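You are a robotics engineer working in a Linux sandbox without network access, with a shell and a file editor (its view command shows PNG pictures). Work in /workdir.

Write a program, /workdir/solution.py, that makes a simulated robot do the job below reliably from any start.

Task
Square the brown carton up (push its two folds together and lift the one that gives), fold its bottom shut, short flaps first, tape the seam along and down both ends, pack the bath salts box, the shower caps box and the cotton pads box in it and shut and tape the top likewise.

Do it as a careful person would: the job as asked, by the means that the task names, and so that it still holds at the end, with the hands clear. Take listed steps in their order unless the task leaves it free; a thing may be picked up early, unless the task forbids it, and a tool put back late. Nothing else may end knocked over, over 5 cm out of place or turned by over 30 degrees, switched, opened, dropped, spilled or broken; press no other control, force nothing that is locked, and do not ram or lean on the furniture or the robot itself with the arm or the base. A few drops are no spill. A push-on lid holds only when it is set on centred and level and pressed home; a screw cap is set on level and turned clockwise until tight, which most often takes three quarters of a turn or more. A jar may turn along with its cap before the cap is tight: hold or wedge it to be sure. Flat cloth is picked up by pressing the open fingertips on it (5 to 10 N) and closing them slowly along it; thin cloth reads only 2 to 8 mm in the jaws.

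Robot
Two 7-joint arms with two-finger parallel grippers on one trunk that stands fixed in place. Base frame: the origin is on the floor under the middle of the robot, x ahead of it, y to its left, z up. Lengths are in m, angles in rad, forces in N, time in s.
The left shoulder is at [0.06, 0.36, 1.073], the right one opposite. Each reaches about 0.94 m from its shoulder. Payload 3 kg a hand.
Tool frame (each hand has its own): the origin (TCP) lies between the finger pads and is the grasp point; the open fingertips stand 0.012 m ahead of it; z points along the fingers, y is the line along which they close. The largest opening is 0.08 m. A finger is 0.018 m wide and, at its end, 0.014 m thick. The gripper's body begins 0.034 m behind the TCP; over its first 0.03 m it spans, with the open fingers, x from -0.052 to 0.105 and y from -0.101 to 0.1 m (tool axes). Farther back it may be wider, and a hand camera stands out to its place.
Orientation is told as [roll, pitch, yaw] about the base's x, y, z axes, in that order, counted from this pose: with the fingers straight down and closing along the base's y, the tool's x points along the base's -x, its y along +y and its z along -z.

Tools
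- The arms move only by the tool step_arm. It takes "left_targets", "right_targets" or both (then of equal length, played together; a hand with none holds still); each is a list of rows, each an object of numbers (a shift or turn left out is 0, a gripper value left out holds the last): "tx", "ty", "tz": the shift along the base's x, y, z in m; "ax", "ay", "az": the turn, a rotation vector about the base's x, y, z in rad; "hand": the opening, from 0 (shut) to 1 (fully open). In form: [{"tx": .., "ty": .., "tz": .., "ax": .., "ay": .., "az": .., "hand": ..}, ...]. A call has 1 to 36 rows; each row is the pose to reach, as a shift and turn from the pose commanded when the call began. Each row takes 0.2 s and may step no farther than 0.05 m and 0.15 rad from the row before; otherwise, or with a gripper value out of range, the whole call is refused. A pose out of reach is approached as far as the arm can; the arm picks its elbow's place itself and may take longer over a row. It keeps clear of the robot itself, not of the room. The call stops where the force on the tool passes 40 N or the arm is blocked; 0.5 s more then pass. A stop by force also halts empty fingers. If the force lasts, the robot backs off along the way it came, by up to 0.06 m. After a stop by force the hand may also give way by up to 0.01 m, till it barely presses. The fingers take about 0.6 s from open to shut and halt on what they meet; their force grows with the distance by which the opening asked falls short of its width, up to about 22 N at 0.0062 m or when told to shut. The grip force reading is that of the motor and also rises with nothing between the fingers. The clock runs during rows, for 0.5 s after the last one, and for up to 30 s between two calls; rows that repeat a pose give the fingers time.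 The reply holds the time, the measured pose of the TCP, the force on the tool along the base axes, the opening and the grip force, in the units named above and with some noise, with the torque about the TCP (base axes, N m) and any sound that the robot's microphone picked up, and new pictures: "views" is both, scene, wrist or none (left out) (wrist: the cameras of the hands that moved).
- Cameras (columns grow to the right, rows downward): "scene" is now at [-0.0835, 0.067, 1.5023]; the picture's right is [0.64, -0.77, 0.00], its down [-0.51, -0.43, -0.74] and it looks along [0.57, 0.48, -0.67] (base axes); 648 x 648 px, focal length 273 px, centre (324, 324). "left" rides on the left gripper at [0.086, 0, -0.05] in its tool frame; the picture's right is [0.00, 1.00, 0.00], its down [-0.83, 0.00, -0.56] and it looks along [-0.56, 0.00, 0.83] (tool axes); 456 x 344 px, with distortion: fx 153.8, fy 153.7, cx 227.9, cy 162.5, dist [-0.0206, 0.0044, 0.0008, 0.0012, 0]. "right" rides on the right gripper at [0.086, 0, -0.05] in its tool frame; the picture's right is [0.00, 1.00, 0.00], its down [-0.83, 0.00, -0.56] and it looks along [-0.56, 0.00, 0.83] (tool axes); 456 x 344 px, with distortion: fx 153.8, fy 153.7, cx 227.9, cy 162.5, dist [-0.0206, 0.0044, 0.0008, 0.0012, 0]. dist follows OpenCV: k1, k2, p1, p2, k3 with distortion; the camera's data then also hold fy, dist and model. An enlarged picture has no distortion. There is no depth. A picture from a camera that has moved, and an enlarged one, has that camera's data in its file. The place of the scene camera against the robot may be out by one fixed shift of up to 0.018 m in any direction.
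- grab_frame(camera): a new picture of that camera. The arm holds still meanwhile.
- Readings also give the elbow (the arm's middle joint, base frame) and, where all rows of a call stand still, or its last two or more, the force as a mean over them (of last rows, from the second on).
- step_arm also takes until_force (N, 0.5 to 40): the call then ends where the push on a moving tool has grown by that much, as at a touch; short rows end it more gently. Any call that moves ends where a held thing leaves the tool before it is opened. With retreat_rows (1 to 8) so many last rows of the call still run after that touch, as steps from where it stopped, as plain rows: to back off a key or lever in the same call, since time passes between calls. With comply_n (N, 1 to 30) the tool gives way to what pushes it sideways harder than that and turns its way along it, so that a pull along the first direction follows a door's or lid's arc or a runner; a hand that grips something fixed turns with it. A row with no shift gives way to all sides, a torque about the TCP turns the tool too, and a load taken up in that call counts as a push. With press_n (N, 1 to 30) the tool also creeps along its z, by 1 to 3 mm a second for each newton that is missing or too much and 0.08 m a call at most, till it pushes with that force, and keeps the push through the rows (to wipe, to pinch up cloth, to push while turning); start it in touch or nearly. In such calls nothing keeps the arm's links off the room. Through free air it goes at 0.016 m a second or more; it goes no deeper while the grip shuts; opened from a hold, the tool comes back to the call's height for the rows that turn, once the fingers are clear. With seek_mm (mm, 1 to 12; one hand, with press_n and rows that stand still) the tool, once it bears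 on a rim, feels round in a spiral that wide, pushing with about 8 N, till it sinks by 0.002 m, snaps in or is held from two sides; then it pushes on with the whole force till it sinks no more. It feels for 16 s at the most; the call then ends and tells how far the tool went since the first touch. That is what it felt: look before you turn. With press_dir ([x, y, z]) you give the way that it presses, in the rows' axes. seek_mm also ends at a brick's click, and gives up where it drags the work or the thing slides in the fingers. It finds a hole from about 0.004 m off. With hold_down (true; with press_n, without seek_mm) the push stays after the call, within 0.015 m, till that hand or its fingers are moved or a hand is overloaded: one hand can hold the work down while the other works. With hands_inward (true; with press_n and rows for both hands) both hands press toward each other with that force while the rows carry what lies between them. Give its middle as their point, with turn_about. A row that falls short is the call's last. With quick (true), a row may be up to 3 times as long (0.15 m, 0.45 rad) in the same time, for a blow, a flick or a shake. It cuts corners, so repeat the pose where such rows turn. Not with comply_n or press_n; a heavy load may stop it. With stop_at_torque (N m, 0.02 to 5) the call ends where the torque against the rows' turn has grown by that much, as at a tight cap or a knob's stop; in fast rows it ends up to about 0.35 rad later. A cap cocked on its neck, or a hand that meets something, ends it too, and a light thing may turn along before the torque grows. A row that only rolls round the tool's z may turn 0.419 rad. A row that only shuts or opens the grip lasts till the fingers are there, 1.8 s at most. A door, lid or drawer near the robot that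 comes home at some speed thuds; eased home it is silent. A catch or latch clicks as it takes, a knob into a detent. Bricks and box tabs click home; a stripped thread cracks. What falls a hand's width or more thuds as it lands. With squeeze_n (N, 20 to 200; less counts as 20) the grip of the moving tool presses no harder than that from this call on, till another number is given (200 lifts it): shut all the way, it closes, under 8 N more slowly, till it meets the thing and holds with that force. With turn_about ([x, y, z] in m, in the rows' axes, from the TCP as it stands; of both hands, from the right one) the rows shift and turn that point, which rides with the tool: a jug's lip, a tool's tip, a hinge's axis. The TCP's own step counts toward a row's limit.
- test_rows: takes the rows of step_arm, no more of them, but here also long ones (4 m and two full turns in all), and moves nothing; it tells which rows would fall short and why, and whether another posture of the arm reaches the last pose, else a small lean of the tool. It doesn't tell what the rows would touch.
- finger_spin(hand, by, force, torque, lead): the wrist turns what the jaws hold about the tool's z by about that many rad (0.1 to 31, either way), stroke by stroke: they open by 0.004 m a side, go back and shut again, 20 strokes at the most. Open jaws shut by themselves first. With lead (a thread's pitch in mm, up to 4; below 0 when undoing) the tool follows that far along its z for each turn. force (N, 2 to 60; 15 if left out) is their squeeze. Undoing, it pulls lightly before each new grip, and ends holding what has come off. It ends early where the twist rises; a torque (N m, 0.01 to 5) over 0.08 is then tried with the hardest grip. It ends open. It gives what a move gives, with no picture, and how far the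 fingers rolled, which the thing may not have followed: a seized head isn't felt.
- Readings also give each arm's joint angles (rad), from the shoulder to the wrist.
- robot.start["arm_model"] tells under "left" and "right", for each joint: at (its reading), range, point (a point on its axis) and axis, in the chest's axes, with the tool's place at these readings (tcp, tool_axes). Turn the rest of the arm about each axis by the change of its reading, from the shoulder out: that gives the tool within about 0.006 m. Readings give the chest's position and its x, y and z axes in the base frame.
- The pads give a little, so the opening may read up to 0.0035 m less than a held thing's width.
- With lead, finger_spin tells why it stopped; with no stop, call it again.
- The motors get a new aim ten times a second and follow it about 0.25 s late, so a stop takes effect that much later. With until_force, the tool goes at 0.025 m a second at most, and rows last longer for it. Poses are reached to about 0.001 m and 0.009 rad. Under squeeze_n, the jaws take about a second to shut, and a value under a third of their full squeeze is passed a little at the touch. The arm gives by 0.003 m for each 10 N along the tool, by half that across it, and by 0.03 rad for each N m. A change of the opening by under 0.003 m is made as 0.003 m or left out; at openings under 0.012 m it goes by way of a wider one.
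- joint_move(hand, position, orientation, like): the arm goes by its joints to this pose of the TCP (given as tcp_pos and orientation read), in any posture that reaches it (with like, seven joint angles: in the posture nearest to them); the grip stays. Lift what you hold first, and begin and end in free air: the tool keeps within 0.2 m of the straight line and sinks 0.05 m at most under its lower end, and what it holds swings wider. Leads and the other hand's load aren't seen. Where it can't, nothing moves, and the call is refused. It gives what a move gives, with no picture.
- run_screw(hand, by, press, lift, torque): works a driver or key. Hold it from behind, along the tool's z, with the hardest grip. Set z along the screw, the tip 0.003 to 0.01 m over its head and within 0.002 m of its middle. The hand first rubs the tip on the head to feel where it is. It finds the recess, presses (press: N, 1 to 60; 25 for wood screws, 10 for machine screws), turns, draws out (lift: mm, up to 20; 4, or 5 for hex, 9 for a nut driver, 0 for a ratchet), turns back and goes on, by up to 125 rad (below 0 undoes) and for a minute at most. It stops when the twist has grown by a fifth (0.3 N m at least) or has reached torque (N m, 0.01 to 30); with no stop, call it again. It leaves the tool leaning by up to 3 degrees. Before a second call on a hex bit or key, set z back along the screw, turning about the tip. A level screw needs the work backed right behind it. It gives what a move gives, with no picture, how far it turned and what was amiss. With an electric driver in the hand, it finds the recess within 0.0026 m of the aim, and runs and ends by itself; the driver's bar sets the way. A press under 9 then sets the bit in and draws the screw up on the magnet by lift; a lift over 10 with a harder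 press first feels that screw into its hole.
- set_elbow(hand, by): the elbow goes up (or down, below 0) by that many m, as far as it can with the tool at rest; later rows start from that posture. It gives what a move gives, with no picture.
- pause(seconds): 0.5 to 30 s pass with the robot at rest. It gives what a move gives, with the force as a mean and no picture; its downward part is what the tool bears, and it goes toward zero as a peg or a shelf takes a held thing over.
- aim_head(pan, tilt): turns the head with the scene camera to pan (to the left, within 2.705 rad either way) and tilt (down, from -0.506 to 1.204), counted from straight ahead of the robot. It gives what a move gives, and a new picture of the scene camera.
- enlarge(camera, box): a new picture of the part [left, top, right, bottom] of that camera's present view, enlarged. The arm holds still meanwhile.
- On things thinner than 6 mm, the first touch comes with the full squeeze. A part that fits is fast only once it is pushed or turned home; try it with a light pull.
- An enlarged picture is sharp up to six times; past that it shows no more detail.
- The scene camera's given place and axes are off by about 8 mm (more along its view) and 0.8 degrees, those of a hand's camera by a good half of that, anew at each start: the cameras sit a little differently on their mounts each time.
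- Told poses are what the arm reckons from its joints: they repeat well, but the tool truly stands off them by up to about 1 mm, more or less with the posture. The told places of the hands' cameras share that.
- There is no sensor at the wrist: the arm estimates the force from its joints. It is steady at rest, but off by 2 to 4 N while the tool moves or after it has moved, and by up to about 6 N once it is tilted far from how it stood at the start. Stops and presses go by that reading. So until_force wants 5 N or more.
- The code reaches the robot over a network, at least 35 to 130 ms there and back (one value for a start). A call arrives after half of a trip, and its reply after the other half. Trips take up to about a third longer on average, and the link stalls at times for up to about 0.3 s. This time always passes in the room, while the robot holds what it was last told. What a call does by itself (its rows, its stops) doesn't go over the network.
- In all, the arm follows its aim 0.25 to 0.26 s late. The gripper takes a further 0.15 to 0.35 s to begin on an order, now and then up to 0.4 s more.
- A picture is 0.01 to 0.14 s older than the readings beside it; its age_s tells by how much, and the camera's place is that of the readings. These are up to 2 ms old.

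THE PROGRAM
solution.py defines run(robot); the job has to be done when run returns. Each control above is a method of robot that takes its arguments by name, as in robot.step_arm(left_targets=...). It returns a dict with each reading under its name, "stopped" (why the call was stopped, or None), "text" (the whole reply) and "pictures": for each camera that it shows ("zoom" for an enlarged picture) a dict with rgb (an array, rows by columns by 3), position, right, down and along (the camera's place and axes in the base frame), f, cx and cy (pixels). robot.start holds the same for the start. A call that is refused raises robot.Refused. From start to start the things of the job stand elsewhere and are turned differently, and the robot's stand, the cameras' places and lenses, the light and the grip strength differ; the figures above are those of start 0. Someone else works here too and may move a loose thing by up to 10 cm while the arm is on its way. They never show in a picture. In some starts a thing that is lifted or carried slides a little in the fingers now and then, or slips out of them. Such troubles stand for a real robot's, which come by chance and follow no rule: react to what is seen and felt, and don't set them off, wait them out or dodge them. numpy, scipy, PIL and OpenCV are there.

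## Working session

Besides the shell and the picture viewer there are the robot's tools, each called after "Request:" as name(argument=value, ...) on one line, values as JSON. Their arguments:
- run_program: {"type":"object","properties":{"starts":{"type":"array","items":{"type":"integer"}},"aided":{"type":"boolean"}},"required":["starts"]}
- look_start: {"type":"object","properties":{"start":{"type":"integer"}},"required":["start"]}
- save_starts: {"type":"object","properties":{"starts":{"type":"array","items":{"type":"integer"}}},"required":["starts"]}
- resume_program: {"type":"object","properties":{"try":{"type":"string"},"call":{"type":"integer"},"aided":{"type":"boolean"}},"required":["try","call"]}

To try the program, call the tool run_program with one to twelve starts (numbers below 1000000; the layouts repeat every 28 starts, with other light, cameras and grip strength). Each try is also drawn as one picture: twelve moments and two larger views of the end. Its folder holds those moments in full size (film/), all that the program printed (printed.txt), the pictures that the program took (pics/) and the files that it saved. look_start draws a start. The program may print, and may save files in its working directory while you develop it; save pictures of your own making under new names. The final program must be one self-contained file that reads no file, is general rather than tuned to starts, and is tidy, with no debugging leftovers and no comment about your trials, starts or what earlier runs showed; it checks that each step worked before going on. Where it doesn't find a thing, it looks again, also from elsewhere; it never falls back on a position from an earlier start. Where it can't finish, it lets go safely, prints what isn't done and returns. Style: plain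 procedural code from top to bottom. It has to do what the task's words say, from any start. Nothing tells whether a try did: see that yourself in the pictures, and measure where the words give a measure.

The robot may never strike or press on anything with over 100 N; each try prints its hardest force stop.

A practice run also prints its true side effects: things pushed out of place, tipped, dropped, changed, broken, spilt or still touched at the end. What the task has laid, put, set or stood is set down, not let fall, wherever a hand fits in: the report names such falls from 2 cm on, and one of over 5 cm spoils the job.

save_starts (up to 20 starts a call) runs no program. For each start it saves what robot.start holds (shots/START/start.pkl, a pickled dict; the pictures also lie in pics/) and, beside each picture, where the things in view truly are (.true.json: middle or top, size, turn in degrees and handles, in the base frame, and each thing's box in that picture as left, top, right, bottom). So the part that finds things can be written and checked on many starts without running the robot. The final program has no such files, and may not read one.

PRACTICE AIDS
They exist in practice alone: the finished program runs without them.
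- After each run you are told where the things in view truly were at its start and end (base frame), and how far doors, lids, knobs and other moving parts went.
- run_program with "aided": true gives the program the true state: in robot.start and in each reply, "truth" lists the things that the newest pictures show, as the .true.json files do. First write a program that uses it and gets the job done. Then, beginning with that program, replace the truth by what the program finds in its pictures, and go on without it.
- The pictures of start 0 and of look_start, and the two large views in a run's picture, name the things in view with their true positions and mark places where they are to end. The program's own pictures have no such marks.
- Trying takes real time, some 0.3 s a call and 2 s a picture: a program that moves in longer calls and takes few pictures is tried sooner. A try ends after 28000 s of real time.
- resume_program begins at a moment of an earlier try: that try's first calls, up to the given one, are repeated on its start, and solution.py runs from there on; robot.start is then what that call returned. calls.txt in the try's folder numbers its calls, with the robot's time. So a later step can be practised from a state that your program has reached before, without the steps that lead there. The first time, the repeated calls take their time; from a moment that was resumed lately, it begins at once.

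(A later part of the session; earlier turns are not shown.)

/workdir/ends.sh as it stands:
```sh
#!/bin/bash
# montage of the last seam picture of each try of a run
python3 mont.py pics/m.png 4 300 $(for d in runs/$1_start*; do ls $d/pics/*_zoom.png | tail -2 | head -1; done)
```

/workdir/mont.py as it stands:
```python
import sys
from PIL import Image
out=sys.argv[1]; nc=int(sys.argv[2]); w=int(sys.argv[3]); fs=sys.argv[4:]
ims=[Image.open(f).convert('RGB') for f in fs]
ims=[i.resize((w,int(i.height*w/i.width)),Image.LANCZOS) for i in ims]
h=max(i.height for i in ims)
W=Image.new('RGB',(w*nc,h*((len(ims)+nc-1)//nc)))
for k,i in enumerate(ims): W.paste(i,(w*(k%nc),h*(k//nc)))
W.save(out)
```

Request:
run_program(starts=[137,138,139,140,141,142,143,144,145,146,147,148])

```text
start 137: the program ran to its end; ended at 744 s after 341 calls; force stops 0; side effects: none; picture: runs/115_start137/film.png
truly, at the start (base frame, m): bath salts box middle [0.603, 0.236, 0.763], turned 9.0 degrees; brown carton inside top [0.606, 0.069, 0.811], turned -81.0 degrees; shower caps box middle [0.57, 0.32, 0.754], turned -11.0 degrees; cotton pads box middle [0.708, 0.4, 0.765], turned 18.0 degrees; brown carton back bottom flap middle [0.586, -0.076, 0.748], turned to 0.0 degrees (shut 90.0, open 0.0); brown carton back wall middle [0.669, -0.063, 0.748], turned to 178.0 degrees (shut 90.0, open 0.0); brown carton back top flap middle [0.752, -0.05, 0.748], turned to 0.0 degrees (shut 90.0, open 0.0); brown carton front bottom flap middle [0.564, 0.062, 0.739], turned to 0.0 degrees (shut 90.0, open 0.0); brown carton left bottom flap middle [0.563, 0.097, 0.746], turned to 0.0 degrees (shut 90.0, open 0.0); red tape gun middle [0.838, -0.249, 0.767], turned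 42.0 degrees; brown carton left wall middle [0.642, 0.11, 0.746], turned to 2.0 degrees (shut 90.0, open 0.0); brown carton front top flap middle [0.73, 0.088, 0.739], turned to 0.0 degrees (shut 90.0, open 0.0); brown carton left top flap middle [0.721, 0.122, 0.746], turned to 0.0 degrees (shut 90.0, open 0.0)
truly, at the end (base frame, m): brown carton middle [0.634, -0.069, 0.788], turned -180.0 degrees; bath salts box middle [0.685, 0.002, 0.77], turned 1.0 degrees; shower caps box middle [0.682, 0.007, 0.811], turned 1.0 degrees; cotton pads box middle [0.585, -0.003, 0.772], turned -180.0 degrees; brown carton back top flap middle [0.628, 0.039, 0.836], turned to 90.3 degrees (shut 90.0, open 0.0); brown carton back wall middle [0.628, 0.074, 0.788], turned to 92.7 degrees (shut 90.0, open 0.0); brown carton front top flap middle [0.634, -0.034, 0.836], turned to 90.3 degrees (shut 90.0, open 0.0)
truly, parts that move: brown carton back bottom flap turns from 90 (shut) to 0 (open) degrees: 0 at the start, 0 to 90.4 on the way, 90 at the end; brown carton back wall turns from 90 (shut) to 0 (open) degrees: 178 at the start, 46.5 to 178 on the way, 92.7 at the end; brown carton back top flap turns from 90 (shut) to 0 (open) degrees: 0 at the start, -88.5 to 90.3 on the way, 90.3 at the end; brown carton front bottom flap turns from 90 (shut) to 0 (open) degrees: 0 at the start, 0 to 90.5 on the way, 90 at the end; brown carton left bottom flap turns from 90 (shut) to 0 (open) degrees: 0 at the start, 0 to 159.6 on the way, 89.7 at the end; brown carton left wall turns from 90 (shut) to 0 (open) degrees: 2 at the start, 2 to 133.5 on the way, 87.3 at the end; brown carton front top flap turns from 90 (shut) to 0 (open) degrees: 0 at the start, -67.7 to 90.3 on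 the way, 90.3 at the end; brown carton left top flap turns from 90 (shut) to 0 (open) degrees: 0 at the start, 0 to 93.3 on the way, 90 at the end
The carton is packed, and taped at the bottom and the top.

start 138: the program ran to its end; ended at 691 s after 331 calls; force stops 0; side effects: none; picture: runs/115_start138/film.png
truly, at the start (base frame, m): brown carton middle [0.661, 0.062, 0.741], turned -51.0 degrees; bath salts box middle [0.488, 0.233, 0.764], turned -175.0 degrees; brown carton inside top [0.629, 0.035, 0.813], turned -51.0 degrees; shower caps box middle [0.521, 0.413, 0.755], turned 144.0 degrees; cotton pads box middle [0.67, 0.285, 0.766], turned 110.0 degrees; brown carton front bottom flap middle [0.596, 0.009, 0.741], turned to 0.0 degrees (shut 90.0, open 0.0); brown carton left bottom flap middle [0.577, 0.039, 0.747], turned to 0.0 degrees (shut 90.0, open 0.0); brown carton back bottom flap middle [0.684, -0.1, 0.75], turned to 0.0 degrees (shut 90.0, open 0.0); brown carton left wall middle [0.639, 0.089, 0.747], turned to 2.0 degrees (shut 90.0, open 0.0); brown carton back wall middle [0.749, -0.048, 0.75], turned to 178.0 degrees (shut 90.0, open 0.0); brown carton left top flap middle [0.702, 0.139, 0.747], turned to 0.0 degrees (shut 90.0, open 0.0); brown carton front top flap middle [0.727, 0.114, 0.741], turned to 0.0 degrees (shut 90.0, open 0.0); brown carton back top flap middle [0.814, 0.005, 0.75], turned to 0.0 degrees (shut 90.0, open 0.0)
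truly, at the end (base frame, m): brown carton middle [0.636, -0.047, 0.789], turned -179.0 degrees; bath salts box middle [0.681, 0.024, 0.771], turned -179.0 degrees; shower caps box middle [0.681, 0.016, 0.812], turned -179.0 degrees; cotton pads box middle [0.583, 0.02, 0.773], turned 0.0 degrees; brown carton back top flap middle [0.627, 0.061, 0.837], turned to 90.3 degrees (shut 90.0, open 0.0); brown carton back wall middle [0.626, 0.096, 0.789], turned to 92.8 degrees (shut 90.0, open 0.0); brown carton front top flap middle [0.635, -0.011, 0.837], turned to 90.3 degrees (shut 90.0, open 0.0)
truly, parts that move: brown carton front bottom flap turns from 90 (shut) to 0 (open) degrees: 0 at the start, -0.3 to 90.5 on the way, 90 at the end; brown carton left bottom flap turns from 90 (shut) to 0 (open) degrees: 0 at the start, 0 to 158.8 on the way, 89.7 at the end; brown carton back bottom flap turns from 90 (shut) to 0 (open) degrees: 0 at the start, 0 to 90.4 on the way, 90 at the end; brown carton left wall turns from 90 (shut) to 0 (open) degrees: 2 at the start, 2 to 132.7 on the way, 87.2 at the end; brown carton back wall turns from 90 (shut) to 0 (open) degrees: 178 at the start, 47.3 to 178 on the way, 92.8 at the end; brown carton left top flap turns from 90 (shut) to 0 (open) degrees: 0 at the start, 0 to 93.1 on the way, 90 at the end; brown carton front top flap turns from 90 (shut) to 0 (open) degrees: 0 at the start, -87.5 to 90.3 on the way, 90.3 at the end; brown carton back top flap turns from 90 (shut) to 0 (open) degrees: 0 at the start, -88.9 to 90.3 on the way, 90.3 at the end
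The carton is packed, and taped at the bottom and the top.

start 139: the program ran to its end; ended at 706 s after 339 calls; force stops 0; side effects: none; picture: runs/115_start139/film.png
truly, at the start (base frame, m): bath salts box middle [0.53, 0.282, 0.763], turned 95.0 degrees; brown carton inside top [0.578, 0.11, 0.812], turned -75.0 degrees; shower caps box middle [0.59, 0.506, 0.754], turned -15.0 degrees; cotton pads box middle [0.418, 0.321, 0.765], turned 135.0 degrees; brown carton back wall middle [0.654, -0.015, 0.749], turned to 178.0 degrees (shut 90.0, open 0.0); brown carton back top flap middle [0.735, 0.006, 0.749], turned to 0.0 degrees (shut 90.0, open 0.0); brown carton back bottom flap middle [0.573, -0.036, 0.749], turned to 0.0 degrees (shut 90.0, open 0.0); brown carton left wall middle [0.61, 0.155, 0.747], turned to 2.0 degrees (shut 90.0, open 0.0); brown carton front top flap middle [0.7, 0.142, 0.74], turned to 0.0 degrees (shut 90.0, open 0.0); brown carton front bottom flap middle [0.538, 0.099, 0.74], turned to 0.0 degrees (shut 90.0, open 0.0); brown carton left top flap middle [0.687, 0.175, 0.747], turned to 0.0 degrees (shut 90.0, open 0.0); brown carton left bottom flap middle [0.533, 0.134, 0.747], turned to 0.0 degrees (shut 90.0, open 0.0); red tape gun middle [0.758, -0.242, 0.767], turned 25.0 degrees; leaflet middle [0.993, 0.145, 0.871], turned -75.0 degrees
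truly, at the end (base frame, m): brown carton middle [0.609, 0.094, 0.788], turned 177.0 degrees; bath salts box middle [0.662, 0.162, 0.771], turned 177.0 degrees; shower caps box middle [0.66, 0.158, 0.812], turned -4.0 degrees; cotton pads box middle [0.561, 0.167, 0.773], turned -4.0 degrees; red tape gun middle [0.755, -0.237, 0.767], turned 25.0 degrees; brown carton right top flap middle [0.538, 0.171, 0.833], turned to 90.0 degrees (shut 90.0, open 0.0); brown carton front top flap middle [0.61, 0.129, 0.836], turned to 90.3 degrees (shut 90.0, open 0.0); brown carton back top flap middle [0.608, 0.202, 0.836], turned to 90.3 degrees (shut 90.0, open 0.0)
truly, parts that move: brown carton back wall turns from 90 (shut) to 0 (open) degrees: 178 at the start, 46.2 to 178 on the way, 92.7 at the end; brown carton back top flap turns from 90 (shut) to 0 (open) degrees: 0 at the start, -88.5 to 90.3 on the way, 90.3 at the end; brown carton back bottom flap turns from 90 (shut) to 0 (open) degrees: 0 at the start, 0 to 90.4 on the way, 90 at the end; brown carton left wall turns from 90 (shut) to 0 (open) degrees: 2 at the start, 2 to 133.8 on the way, 87.3 at the end; brown carton front top flap turns from 90 (shut) to 0 (open) degrees: 0 at the start, -88.6 to 90.3 on the way, 90.3 at the end; brown carton front bottom flap turns from 90 (shut) to 0 (open) degrees: 0 at the start, 0 to 90.4 on the way, 90 at the end; brown carton left top flap turns from 90 (shut) to 0 (open) degrees: 0 at the start, 0 to 93.3 on the way, 90 at the end; brown carton left bottom flap turns from 90 (shut) to 0 (open) degrees: 0 at the start, 0 to 154.8 on the way, 89.7 at the end
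The carton is packed, and taped at the bottom and the top.

start 140: the program ran to its end; ended at 765 s after 360 calls; force stops 1, the hardest at 67 N; side effects: none; picture: runs/115_start140/film.png
truly, at the start (base frame, m): brown carton middle [0.727, -0.165, 0.74], turned -96.0 degrees; bath salts box middle [0.736, 0.06, 0.763], turned -44.0 degrees; brown carton inside top [0.685, -0.161, 0.812], turned -96.0 degrees; shower caps box middle [0.703, 0.252, 0.754], turned -98.0 degrees; cotton pads box middle [0.927, 0.142, 0.765], turned -1.0 degrees; brown carton back bottom flap middle [0.63, -0.296, 0.749], turned to 0.0 degrees (shut 90.0, open 0.0); brown carton back wall middle [0.713, -0.304, 0.749], turned to 178.0 degrees (shut 90.0, open 0.0); brown carton front bottom flap middle [0.643, -0.157, 0.74], turned to 0.0 degrees (shut 90.0, open 0.0); brown carton back top flap middle [0.797, -0.312, 0.749], turned to 0.0 degrees (shut 90.0, open 0.0); brown carton left bottom flap middle [0.651, -0.122, 0.746], turned to 0.0 degrees (shut 90.0, open 0.0); brown carton left wall middle [0.73, -0.13, 0.746], turned to 2.0 degrees (shut 90.0, open 0.0); brown carton front top flap middle [0.81, -0.173, 0.74], turned to 0.0 degrees (shut 90.0, open 0.0); red tape gun middle [0.801, -0.534, 0.767], turned 3.0 degrees; brown carton left top flap middle [0.81, -0.138, 0.746], turned to 0.0 degrees (shut 90.0, open 0.0)
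truly, at the end (base frame, m): brown carton middle [0.644, -0.067, 0.788], turned 178.0 degrees; shower caps box middle [0.696, 0.0, 0.811], turned -2.0 degrees; cotton pads box middle [0.602, 0.001, 0.772], turned -177.0 degrees; brown carton back top flap middle [0.646, 0.041, 0.836], turned to 90.3 degrees (shut 90.0, open 0.0); brown carton back wall middle [0.647, 0.077, 0.788], turned to 91.0 degrees (shut 90.0, open 0.0)
truly, parts that move: brown carton back bottom flap turns from 90 (shut) to 0 (open) degrees: 0 at the start, 0 to 90.5 on the way, 90 at the end; brown carton back wall turns from 90 (shut) to 0 (open) degrees: 178 at the start, 47.4 to 178 on the way, 91 at the end; brown carton front bottom flap turns from 90 (shut) to 0 (open) degrees: 0 at the start, -0.4 to 90.6 on the way, 90 at the end; brown carton back top flap turns from 90 (shut) to 0 (open) degrees: 0 at the start, -90 to 90.3 on the way, 90.3 at the end; brown carton left bottom flap turns from 90 (shut) to 0 (open) degrees: 0 at the start, 0 to 155.9 on the way, 89.7 at the end; brown carton left wall turns from 90 (shut) to 0 (open) degrees: 2 at the start, 2 to 132.6 on the way, 89 at the end; brown carton front top flap turns from 90 (shut) to 0 (open) degrees: 0 at the start, -68.4 to 90.3 on the way, 90.3 at the end; brown carton left top flap turns from 90 (shut) to 0 (open) degrees: 0 at the start, 0 to 93.4 on the way, 90 at the end
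The carton is packed, and taped at the bottom and the top.

start 141: the program ran to its end; ended at 779 s after 367 calls; force stops 0; side effects: none; picture: runs/115_start141/film.png
truly, at the start (base frame, m): brown carton middle [0.673, -0.214, 0.736], turned -94.0 degrees; bath salts box middle [0.505, -0.058, 0.76], turned -35.0 degrees; brown carton inside top [0.631, -0.212, 0.808], turned -94.0 degrees; shower caps box middle [0.567, 0.11, 0.751], turned 177.0 degrees; cotton pads box middle [0.749, -0.025, 0.762], turned -42.0 degrees; brown carton back bottom flap middle [0.58, -0.349, 0.745], turned to 0.0 degrees (shut 90.0, open 0.0); brown carton back wall middle [0.664, -0.354, 0.745], turned to 178.0 degrees (shut 90.0, open 0.0); brown carton front bottom flap middle [0.589, -0.209, 0.736], turned to 0.0 degrees (shut 90.0, open 0.0); brown carton left bottom flap middle [0.595, -0.174, 0.743], turned to 0.0 degrees (shut 90.0, open 0.0); brown carton left wall middle [0.675, -0.179, 0.743], turned to 2.0 degrees (shut 90.0, open 0.0); brown carton back top flap middle [0.748, -0.359, 0.745], turned to 0.0 degrees (shut 90.0, open 0.0); brown carton front top flap middle [0.756, -0.219, 0.736], turned to 0.0 degrees (shut 90.0, open 0.0); red tape gun middle [0.549, -0.617, 0.764], turned -11.0 degrees; brown carton left top flap middle [0.755, -0.184, 0.743], turned to 0.0 degrees (shut 90.0, open 0.0); leaflet middle [0.904, -0.211, 0.867], turned -95.0 degrees
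truly, at the end (base frame, m): brown carton middle [0.633, -0.069, 0.785], turned 180.0 degrees; shower caps box middle [0.68, 0.004, 0.808], turned 180.0 degrees; cotton pads box middle [0.587, 0.0, 0.769], turned 177.0 degrees; red tape gun middle [0.548, -0.614, 0.764], turned -11.0 degrees; brown carton back top flap middle [0.627, 0.039, 0.833], turned to 90.2 degrees (shut 90.0, open 0.0); brown carton back wall middle [0.627, 0.075, 0.785], turned to 92.8 degrees (shut 90.0, open 0.0); brown carton front top flap middle [0.633, -0.033, 0.833], turned to 90.1 degrees (shut 90.0, open 0.0)
truly, parts that move: brown carton back bottom flap turns from 90 (shut) to 0 (open) degrees: 0 at the start, 0 to 90.4 on the way, 90 at the end; brown carton back wall turns from 90 (shut) to 0 (open) degrees: 178 at the start, 46.5 to 178 on the way, 92.8 at the end; brown carton front bottom flap turns from 90 (shut) to 0 (open) degrees: 0 at the start, -0.5 to 90.4 on the way, 90 at the end; brown carton left bottom flap turns from 90 (shut) to 0 (open) degrees: 0 at the start, 0 to 159 on the way, 89.7 at the end; brown carton left wall turns from 90 (shut) to 0 (open) degrees: 2 at the start, 2 to 133.5 on the way, 87.2 at the end; brown carton back top flap turns from 90 (shut) to 0 (open) degrees: 0 at the start, -88 to 90.2 on the way, 90.2 at the end; brown carton front top flap turns from 90 (shut) to 0 (open) degrees: 0 at the start, -67.9 to 90.2 on the way, 90.1 at the end; brown carton left top flap turns from 90 (shut) to 0 (open) degrees: 0 at the start, 0 to 93.3 on the way, 89.8 at the end
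The carton is packed, and taped at the bottom and the top.

start 142: the program ran to its end; ended at 869 s after 444 calls; force stops 0; side effects: none; picture: runs/115_start142/film.png
truly, at the start (base frame, m): brown carton middle [0.578, -0.24, 0.747], turned -95.0 degrees; bath salts box middle [0.841, -0.175, 0.77], turned -87.0 degrees; brown carton inside top [0.536, -0.236, 0.818], turned -95.0 degrees; shower caps box middle [0.742, -0.001, 0.761], turned 63.0 degrees; cotton pads box middle [0.752, -0.13, 0.772], turned 44.0 degrees; brown carton back bottom flap middle [0.482, -0.372, 0.755], turned to 0.0 degrees (shut 90.0, open 0.0); brown carton back wall middle [0.565, -0.379, 0.755], turned to 178.0 degrees (shut 90.0, open 0.0); brown carton front bottom flap middle [0.494, -0.233, 0.747], turned to 0.0 degrees (shut 90.0, open 0.0); brown carton left bottom flap middle [0.501, -0.198, 0.753], turned to 0.0 degrees (shut 90.0, open 0.0); brown carton back top flap middle [0.649, -0.387, 0.755], turned to 0.0 degrees (shut 90.0, open 0.0); brown carton left wall middle [0.581, -0.205, 0.753], turned to 2.0 degrees (shut 90.0, open 0.0); brown carton front top flap middle [0.661, -0.247, 0.747], turned to 0.0 degrees (shut 90.0, open 0.0); brown carton left top flap middle [0.66, -0.212, 0.753], turned to 0.0 degrees (shut 90.0, open 0.0)
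truly, at the end (base frame, m): brown carton middle [0.614, -0.026, 0.795], turned 6.0 degrees; bath salts box middle [0.675, -0.095, 0.777], turned 5.0 degrees; shower caps box middle [0.672, -0.088, 0.818], turned -175.0 degrees; cotton pads box middle [0.576, -0.106, 0.779], turned -171.0 degrees; brown carton front top flap middle [0.618, -0.062, 0.843], turned to 90.3 degrees (shut 90.0, open 0.0); brown carton left top flap middle [0.552, -0.104, 0.839], turned to 90.0 degrees (shut 90.0, open 0.0)
truly, parts that move: brown carton back bottom flap turns from 90 (shut) to 0 (open) degrees: 0 at the start, 0 to 90.5 on the way, 90 at the end; brown carton back wall turns from 90 (shut) to 0 (open) degrees: 178 at the start, 46.8 to 178 on the way, 91.4 at the end; brown carton front bottom flap turns from 90 (shut) to 0 (open) degrees: 0 at the start, -0.3 to 90.6 on the way, 90 at the end; brown carton left bottom flap turns from 90 (shut) to 0 (open) degrees: 0 at the start, 0 to 157.9 on the way, 89.7 at the end; brown carton back top flap turns from 90 (shut) to 0 (open) degrees: 0 at the start, -88.5 to 90.3 on the way, 90.3 at the end; brown carton left wall turns from 90 (shut) to 0 (open) degrees: 2 at the start, 2 to 133.2 on the way, 88.6 at the end; brown carton front top flap turns from 90 (shut) to 0 (open) degrees: 0 at the start, -88.6 to 90.3 on the way, 90.3 at the end; brown carton left top flap turns from 90 (shut) to 0 (open) degrees: 0 at the start, 0 to 116.3 on the way, 90 at the end
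The carton is packed, and taped at the bottom and the top.

start 143: the program ran to its end; ended at 728 s after 344 calls; force stops 0; side effects: none; picture: runs/115_start143/film.png
truly, at the start (base frame, m): brown carton middle [0.627, -0.075, 0.74], turned -92.0 degrees; bath salts box middle [0.613, 0.128, 0.764], turned 106.0 degrees; brown carton inside top [0.585, -0.074, 0.812], turned -92.0 degrees; shower caps box middle [0.505, 0.155, 0.755], turned -8.0 degrees; cotton pads box middle [0.668, 0.26, 0.766], turned 45.0 degrees; brown carton back bottom flap middle [0.537, -0.212, 0.749], turned to 0.0 degrees (shut 90.0, open 0.0); brown carton back wall middle [0.621, -0.215, 0.749], turned to 178.0 degrees (shut 90.0, open 0.0); brown carton front bottom flap middle [0.543, -0.072, 0.74], turned to 0.0 degrees (shut 90.0, open 0.0); brown carton left bottom flap middle [0.548, -0.037, 0.747], turned to 0.0 degrees (shut 90.0, open 0.0); brown carton back top flap middle [0.705, -0.218, 0.749], turned to 0.0 degrees (shut 90.0, open 0.0); brown carton left wall middle [0.628, -0.04, 0.747], turned to 2.0 degrees (shut 90.0, open 0.0); brown carton front top flap middle [0.711, -0.078, 0.74], turned to 0.0 degrees (shut 90.0, open 0.0); brown carton left top flap middle [0.708, -0.043, 0.747], turned to 0.0 degrees (shut 90.0, open 0.0); red tape gun middle [0.656, -0.463, 0.768], turned 8.0 degrees
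truly, at the end (base frame, m): brown carton middle [0.633, -0.069, 0.788], turned -180.0 degrees; shower caps box middle [0.681, 0.002, 0.812], turned 3.0 degrees; cotton pads box middle [0.582, -0.001, 0.773], turned 180.0 degrees; red tape gun middle [0.653, -0.46, 0.768], turned 7.0 degrees; brown carton back top flap middle [0.627, 0.039, 0.836], turned to 90.3 degrees (shut 90.0, open 0.0); brown carton back wall middle [0.627, 0.075, 0.788], turned to 92.7 degrees (shut 90.0, open 0.0)
truly, parts that move: brown carton back bottom flap turns from 90 (shut) to 0 (open) degrees: 0 at the start, 0 to 90.5 on the way, 90 at the end; brown carton back wall turns from 90 (shut) to 0 (open) degrees: 178 at the start, 47.8 to 178 on the way, 92.7 at the end; brown carton front bottom flap turns from 90 (shut) to 0 (open) degrees: 0 at the start, -0.1 to 90.4 on the way, 90 at the end; brown carton left bottom flap turns from 90 (shut) to 0 (open) degrees: 0 at the start, 0 to 151.2 on the way, 89.7 at the end; brown carton back top flap turns from 90 (shut) to 0 (open) degrees: 0 at the start, -88.5 to 90.3 on the way, 90.3 at the end; brown carton left wall turns from 90 (shut) to 0 (open) degrees: 2 at the start, 2 to 132.2 on the way, 87.3 at the end; brown carton front top flap turns from 90 (shut) to 0 (open) degrees: 0 at the start, -68.5 to 90.3 on the way, 90.3 at the end; brown carton left top flap turns from 90 (shut) to 0 (open) degrees: 0 at the start, 0 to 93.2 on the way, 90 at the end
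The carton is packed, and taped at the bottom and the top.

start 144: the program ran to its end; ended at 860 s after 422 calls; force stops 0; side effects: none; picture: runs/115_start144/film.png
truly, at the start (base frame, m): bath salts box middle [0.608, -0.108, 0.772], turned -98.0 degrees; brown carton inside top [0.637, -0.318, 0.82], turned -115.0 degrees; shower caps box middle [0.728, -0.003, 0.763], turned 4.0 degrees; cotton pads box middle [0.849, -0.218, 0.774], turned 169.0 degrees; brown carton back bottom flap middle [0.539, -0.427, 0.757], turned to 0.0 degrees (shut 90.0, open 0.0); brown carton right bottom flap middle [0.528, -0.46, 0.751], turned to -0.0 degrees (shut 90.0, open 0.0); brown carton back wall middle [0.615, -0.463, 0.757], turned to 178.0 degrees (shut 90.0, open 0.0); brown carton front bottom flap middle [0.599, -0.3, 0.749], turned to 0.0 degrees (shut 90.0, open 0.0); brown carton left bottom flap middle [0.617, -0.27, 0.755], turned to 0.0 degrees (shut 90.0, open 0.0)
truly, at the end (base frame, m): brown carton middle [0.612, -0.048, 0.797], turned 6.0 degrees; bath salts box middle [0.672, -0.116, 0.779], turned 5.0 degrees; shower caps box middle [0.67, -0.104, 0.82], turned 6.0 degrees; cotton pads box middle [0.576, -0.126, 0.781], turned 5.0 degrees; brown carton front top flap middle [0.616, -0.084, 0.845], turned to 90.3 degrees (shut 90.0, open 0.0); brown carton left top flap middle [0.55, -0.126, 0.841], turned to 90.0 degrees (shut 90.0, open 0.0)
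truly, parts that move: brown carton back bottom flap turns from 90 (shut) to 0 (open) degrees: 0 at the start, 0 to 90.4 on the way, 90 at the end; brown carton right bottom flap turns from 90 (shut) to 0 (open) degrees: -0 at the start, -0 to 157.9 on the way, 89.7 at the end; brown carton back wall turns from 90 (shut) to 0 (open) degrees: 178 at the start, 46.4 to 178 on the way, 91 at the end; brown carton front bottom flap turns from 90 (shut) to 0 (open) degrees: 0 at the start, -0.2 to 90.5 on the way, 90 at the end; brown carton left bottom flap turns from 90 (shut) to 0 (open) degrees: 0 at the start, 0 to 152.3 on the way, 89.7 at the end; brown carton left wall turns from 90 (shut) to 0 (open) degrees: 2 at the start, 2 to 133.6 on the way, 89 at the end; brown carton left top flap turns from 90 (shut) to 0 (open) degrees: 0 at the start, 0 to 116.5 on the way, 90 at the end; brown carton front top flap turns from 90 (shut) to 0 (open) degrees: 0 at the start, -86.9 to 90.3 on the way, 90.3 at the end
The carton is packed, and taped at the bottom and the top.

start 145: the program ran to its end; ended at 793 s after 374 calls; force stops 0; side effects: none; picture: runs/115_start145/film.png
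truly, at the start (base frame, m): brown carton middle [0.583, -0.252, 0.736], turned -103.0 degrees; bath salts box middle [0.8, -0.072, 0.759], turned -89.0 degrees; brown carton inside top [0.542, -0.243, 0.808], turned -103.0 degrees; shower caps box middle [0.667, -0.117, 0.75], turned 165.0 degrees; cotton pads box middle [0.704, 0.034, 0.761], turned 29.0 degrees; brown carton back wall middle [0.551, -0.389, 0.745], turned to 178.0 degrees (shut 90.0, open 0.0); brown carton back bottom flap middle [0.47, -0.369, 0.745], turned to 0.0 degrees (shut 90.0, open 0.0); brown carton back top flap middle [0.633, -0.408, 0.745], turned to 0.0 degrees (shut 90.0, open 0.0); brown carton front bottom flap middle [0.502, -0.233, 0.736], turned to 0.0 degrees (shut 90.0, open 0.0); brown carton left wall middle [0.591, -0.218, 0.742], turned to 2.0 degrees (shut 90.0, open 0.0); brown carton front top flap middle [0.665, -0.271, 0.736], turned to 0.0 degrees (shut 90.0, open 0.0); brown carton left bottom flap middle [0.513, -0.2, 0.742], turned to 0.0 degrees (shut 90.0, open 0.0); brown carton left top flap middle [0.669, -0.236, 0.742], turned to 0.0 degrees (shut 90.0, open 0.0)
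truly, at the end (base frame, m): brown carton middle [0.601, -0.066, 0.784], turned 7.0 degrees; bath salts box middle [0.664, -0.133, 0.766], turned 7.0 degrees; shower caps box middle [0.663, -0.122, 0.807], turned -173.0 degrees; cotton pads box middle [0.565, -0.145, 0.768], turned -174.0 degrees; brown carton front top flap middle [0.606, -0.102, 0.832], turned to 90.3 degrees (shut 90.0, open 0.0); brown carton left top flap middle [0.542, -0.145, 0.828], turned to 90.0 degrees (shut 90.0, open 0.0)
truly, parts that move: brown carton back wall turns from 90 (shut) to 0 (open) degrees: 178 at the start, 46.6 to 178 on the way, 91.9 at the end; brown carton back bottom flap turns from 90 (shut) to 0 (open) degrees: 0 at the start, 0 to 90.2 on the way, 90 at the end; brown carton back top flap turns from 90 (shut) to 0 (open) degrees: 0 at the start, -87.9 to 90.3 on the way, 90.3 at the end; brown carton front bottom flap turns from 90 (shut) to 0 (open) degrees: 0 at the start, 0 to 90.4 on the way, 90 at the end; brown carton left wall turns from 90 (shut) to 0 (open) degrees: 2 at the start, 2 to 133.4 on the way, 88.1 at the end; brown carton front top flap turns from 90 (shut) to 0 (open) degrees: 0 at the start, -65.9 to 90.3 on the way, 90.3 at the end; brown carton left bottom flap turns from 90 (shut) to 0 (open) degrees: 0 at the start, 0 to 150.6 on the way, 89.7 at the end; brown carton left top flap turns from 90 (shut) to 0 (open) degrees: 0 at the start, 0 to 116.6 on the way, 90 at the end
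The carton is packed, and taped at the bottom and the top.

start 146: the program ran to its end; ended at 707 s after 342 calls; force stops 0; side effects: none; picture: runs/115_start146/film.png
truly, at the start (base frame, m): brown carton middle [0.694, 0.018, 0.735], turned -92.0 degrees; bath salts box middle [0.562, 0.198, 0.759], turned 37.0 degrees; brown carton inside top [0.651, 0.02, 0.807], turned -92.0 degrees; shower caps box middle [0.512, 0.308, 0.75], turned -162.0 degrees; cotton pads box middle [0.621, 0.326, 0.761], turned -157.0 degrees; brown carton back bottom flap middle [0.605, -0.119, 0.744], turned to 0.0 degrees (shut 90.0, open 0.0); brown carton back wall middle [0.689, -0.121, 0.744], turned to 178.0 degrees (shut 90.0, open 0.0); brown carton back top flap middle [0.773, -0.124, 0.744], turned to 0.0 degrees (shut 90.0, open 0.0); red tape gun middle [0.699, -0.334, 0.763], turned 11.0 degrees; brown carton front bottom flap middle [0.61, 0.021, 0.735], turned to 0.0 degrees (shut 90.0, open 0.0); brown carton left bottom flap middle [0.615, 0.056, 0.742], turned to 0.0 degrees (shut 90.0, open 0.0); brown carton left wall middle [0.695, 0.053, 0.742], turned to 2.0 degrees (shut 90.0, open 0.0); brown carton front top flap middle [0.777, 0.016, 0.735], turned to 0.0 degrees (shut 90.0, open 0.0); brown carton left top flap middle [0.775, 0.051, 0.742], turned to 0.0 degrees (shut 90.0, open 0.0); leaflet middle [0.913, 0.097, 0.866], turned -82.0 degrees
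truly, at the end (base frame, m): brown carton middle [0.63, 0.007, 0.784], turned -179.0 degrees; bath salts box middle [0.68, 0.077, 0.766], turned 1.0 degrees; shower caps box middle [0.678, 0.083, 0.807], turned -179.0 degrees; cotton pads box middle [0.579, 0.074, 0.768], turned 1.0 degrees; red tape gun middle [0.7, -0.33, 0.763], turned 12.0 degrees; brown carton back top flap middle [0.622, 0.114, 0.832], turned to 90.3 degrees (shut 90.0, open 0.0); brown carton front top flap middle [0.629, 0.042, 0.832], turned to 90.3 degrees (shut 90.0, open 0.0)
truly, parts that move: brown carton back bottom flap turns from 90 (shut) to 0 (open) degrees: 0 at the start, 0 to 90.5 on the way, 90 at the end; brown carton back wall turns from 90 (shut) to 0 (open) degrees: 178 at the start, 46.4 to 178 on the way, 92.7 at the end; brown carton back top flap turns from 90 (shut) to 0 (open) degrees: 0 at the start, -88 to 90.3 on the way, 90.3 at the end; brown carton front bottom flap turns from 90 (shut) to 0 (open) degrees: 0 at the start, -0.4 to 90.4 on the way, 90 at the end; brown carton left bottom flap turns from 90 (shut) to 0 (open) degrees: 0 at the start, 0 to 154.7 on the way, 89.7 at the end; brown carton left wall turns from 90 (shut) to 0 (open) degrees: 2 at the start, 2 to 133.6 on the way, 87.3 at the end; brown carton front top flap turns from 90 (shut) to 0 (open) degrees: 0 at the start, -66.7 to 90.3 on the way, 90.3 at the end; brown carton left top flap turns from 90 (shut) to 0 (open) degrees: 0 at the start, 0 to 93.1 on the way, 90 at the end
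The carton is packed, and taped at the bottom and the top.

start 147: the program ran to its end; ended at 736 s after 350 calls; force stops 0; side effects: none; picture: runs/115_start147/film.png
truly, at the start (base frame, m): bath salts box middle [0.763, 0.105, 0.76], turned -169.0 degrees; brown carton inside top [0.618, -0.178, 0.808], turned -128.0 degrees; shower caps box middle [0.54, 0.036, 0.751], turned -78.0 degrees; cotton pads box middle [0.686, -0.025, 0.762], turned -30.0 degrees; brown carton back bottom flap middle [0.499, -0.262, 0.745], turned to 0.0 degrees (shut 90.0, open 0.0); brown carton back wall middle [0.564, -0.314, 0.745], turned to 178.0 degrees (shut 90.0, open 0.0); brown carton back top flap middle [0.63, -0.366, 0.745], turned to 0.0 degrees (shut 90.0, open 0.0); brown carton left bottom flap middle [0.611, -0.127, 0.743], turned to 0.0 degrees (shut 90.0, open 0.0); brown carton front bottom flap middle [0.586, -0.152, 0.736], turned to 0.0 degrees (shut 90.0, open 0.0); brown carton left wall middle [0.673, -0.177, 0.743], turned to 2.0 degrees (shut 90.0, open 0.0); brown carton front top flap middle [0.717, -0.257, 0.736], turned to 0.0 degrees (shut 90.0, open 0.0); brown carton left top flap middle [0.736, -0.227, 0.743], turned to 0.0 degrees (shut 90.0, open 0.0)
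truly, at the end (base frame, m): brown carton middle [0.633, -0.068, 0.785], turned -180.0 degrees; shower caps box middle [0.68, -0.001, 0.808], turned 1.0 degrees; cotton pads box middle [0.581, -0.001, 0.769], turned -180.0 degrees; brown carton back top flap middle [0.625, 0.04, 0.833], turned to 90.3 degrees (shut 90.0, open 0.0); brown carton back wall middle [0.625, 0.076, 0.785], turned to 92.8 degrees (shut 90.0, open 0.0); brown carton front top flap middle [0.633, -0.032, 0.833], turned to 90.3 degrees (shut 90.0, open 0.0)
truly, parts that move: brown carton back bottom flap turns from 90 (shut) to 0 (open) degrees: 0 at the start, 0 to 90.4 on the way, 90 at the end; brown carton back wall turns from 90 (shut) to 0 (open) degrees: 178 at the start, 46.5 to 178 on the way, 92.8 at the end; brown carton back top flap turns from 90 (shut) to 0 (open) degrees: 0 at the start, -89 to 90.3 on the way, 90.3 at the end; brown carton left bottom flap turns from 90 (shut) to 0 (open) degrees: 0 at the start, 0 to 157.5 on the way, 89.7 at the end; brown carton front bottom flap turns from 90 (shut) to 0 (open) degrees: 0 at the start, -0.2 to 90.5 on the way, 90 at the end; brown carton left wall turns from 90 (shut) to 0 (open) degrees: 2 at the start, 2 to 133.5 on the way, 87.2 at the end; brown carton front top flap turns from 90 (shut) to 0 (open) degrees: 0 at the start, -68.2 to 90.3 on the way, 90.3 at the end; brown carton left top flap turns from 90 (shut) to 0 (open) degrees: 0 at the start, 0 to 93.3 on the way, 90 at the end
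The carton is packed, and taped at the bottom and the top.

start 148: the program ran to its end; ended at 735 s after 359 calls; force stops 0; side effects: none; picture: runs/115_start148/film.png
truly, at the start (base frame, m): brown carton middle [0.655, -0.179, 0.733], turned -124.0 degrees; bath salts box middle [0.598, 0.003, 0.756], turned -121.0 degrees; brown carton inside top [0.62, -0.155, 0.805], turned -124.0 degrees; shower caps box middle [0.844, 0.061, 0.747], turned -168.0 degrees; cotton pads box middle [0.717, 0.088, 0.758], turned 147.0 degrees; brown carton back bottom flap middle [0.507, -0.247, 0.742], turned to 0.0 degrees (shut 90.0, open 0.0); brown carton right bottom flap middle [0.49, -0.279, 0.735], turned to -0.0 degrees (shut 90.0, open 0.0); brown carton back wall middle [0.576, -0.295, 0.742], turned to 178.0 degrees (shut 90.0, open 0.0); brown carton left bottom flap middle [0.608, -0.105, 0.739], turned to 0.0 degrees (shut 90.0, open 0.0); brown carton back top flap middle [0.645, -0.342, 0.742], turned to 0.0 degrees (shut 90.0, open 0.0); brown carton front bottom flap middle [0.585, -0.132, 0.733], turned to 0.0 degrees (shut 90.0, open 0.0); brown carton left wall middle [0.675, -0.15, 0.739], turned to 2.0 degrees (shut 90.0, open 0.0); brown carton front top flap middle [0.724, -0.226, 0.733], turned to 0.0 degrees (shut 90.0, open 0.0); brown carton left top flap middle [0.741, -0.195, 0.739], turned to 0.0 degrees (shut 90.0, open 0.0)
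truly, at the end (base frame, m): brown carton middle [0.632, -0.073, 0.781], turned 179.0 degrees; bath salts box middle [0.681, -0.005, 0.763], turned 179.0 degrees; shower caps box middle [0.68, -0.009, 0.804], turned 178.0 degrees; cotton pads box middle [0.584, -0.003, 0.765], turned -1.0 degrees; red tape gun middle [0.66, -0.596, 0.76], turned 5.0 degrees; brown carton back top flap middle [0.626, 0.035, 0.829], turned to 90.3 degrees (shut 90.0, open 0.0); brown carton front top flap middle [0.632, -0.037, 0.829], turned to 90.3 degrees (shut 90.0, open 0.0); brown carton back wall middle [0.627, 0.071, 0.781], turned to 92.8 degrees (shut 90.0, open 0.0)
truly, parts that move: brown carton back bottom flap turns from 90 (shut) to 0 (open) degrees: 0 at the start, 0 to 90.4 on the way, 90 at the end; brown carton right bottom flap turns from 90 (shut) to 0 (open) degrees: -0 at the start, -0 to 153.6 on the way, 89.7 at the end; brown carton back wall turns from 90 (shut) to 0 (open) degrees: 178 at the start, 46.6 to 178 on the way, 92.8 at the end; brown carton left bottom flap turns from 90 (shut) to 0 (open) degrees: 0 at the start, 0 to 157.9 on the way, 89.7 at the end; brown carton back top flap turns from 90 (shut) to 0 (open) degrees: 0 at the start, -89 to 90.3 on the way, 90.3 at the end; brown carton front bottom flap turns from 90 (shut) to 0 (open) degrees: 0 at the start, -0.5 to 90.5 on the way, 90 at the end; brown carton left wall turns from 90 (shut) to 0 (open) degrees: 2 at the start, 2 to 133.4 on the way, 87.2 at the end; brown carton front top flap turns from 90 (shut) to 0 (open) degrees: 0 at the start, -67.6 to 90.3 on the way, 90.3 at the end
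The carton is packed, and taped at the bottom and the top.
```

```bash
cd /workdir && cp solution.py solution_115.py && cp -r src src_115 && python3 lint.py; wc -l solution.py; ./ends.sh 115; ls runs | tail -15; cat odd.py; cat peek2.py
```

```text
unused set()
undefined set()
long []
1495 lines
1494 solution.py
114_start128
114_start133
114_start97
115_start137
115_start138
115_start139
115_start140
115_start141
115_start142
115_start143
115_start144
115_start145
115_start146
115_start147
115_start148
# compare a try's call sequence with a clean dev try's, print the extra calls with the step's name
import sys,difflib,numpy as np
def seq(d):
    L=[l.split() for l in open(d+'/calls.txt')]; t=[0]+[float(l[1]) for l in L]
    return [(l[3],t[i+1]-t[i]) for i,l in enumerate(L)]
ref='runs/107_start119'; A=seq(ref); names={int(l.split()[0]):l[:110].strip() for l in open(ref+'/trace.txt')}
for d in sys.argv[1:]:
    B=seq(d); n,m=len(A),len(B); C=np.zeros((n+1,m+1)); C[:,0]=np.arange(n+1); C[0]=np.arange(m+1)
    cost=lambda a,b: 3 if a[0]!=b[0] else min(1.5,abs(a[1]-b[1])/(0.5+0.3*a[1]))
    for i in range(n):
        for j in range(m): C[i+1,j+1]=min(C[i,j]+cost(A[i],B[j]),C[i,j+1]+(.2 if A[i][0]=='set_elbow' else 1),C[i+1,j]+(.2 if B[j][0]=='set_elbow' else 1))
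    i,j,out=n,m,[]
    while i and j:
        if abs(C[i,j]-C[i-1,j-1]-cost(A[i-1],B[j-1]))<1e-9: i-=1;j-=1
        elif abs(C[i,j]-C[i,j-1]-(.2 if B[j-1][0]=='set_elbow' else 1))<1e-9:
            if B[j-1][0]=='step_arm': out.append((j,i))
            j-=1
        else: i-=1
    print(d); g={}
    for j,i in out[::-1]: g.setdefault(i,[]).append(j)
    for i in g: print('  ',g[i][0],'x%d'%len(g[i]),'after',names.get(i,names.get(i-1,names.get(i-2))))
import numpy as np
def run(robot):
    s=robot.start
    print('STOP',s.get('stopped'))
    print(s['text'][:1500])
    r=robot.grab_frame(camera='scene')
    for t in r.get('truth',[]):
        if 'gun' in t['name'] or t['name']=='brown carton' or 'inside' in t['name']: print({k:t[k] for k in t if k!='box'})
    robot.enlarge(camera='scene',box=[200,120,500,420])
```

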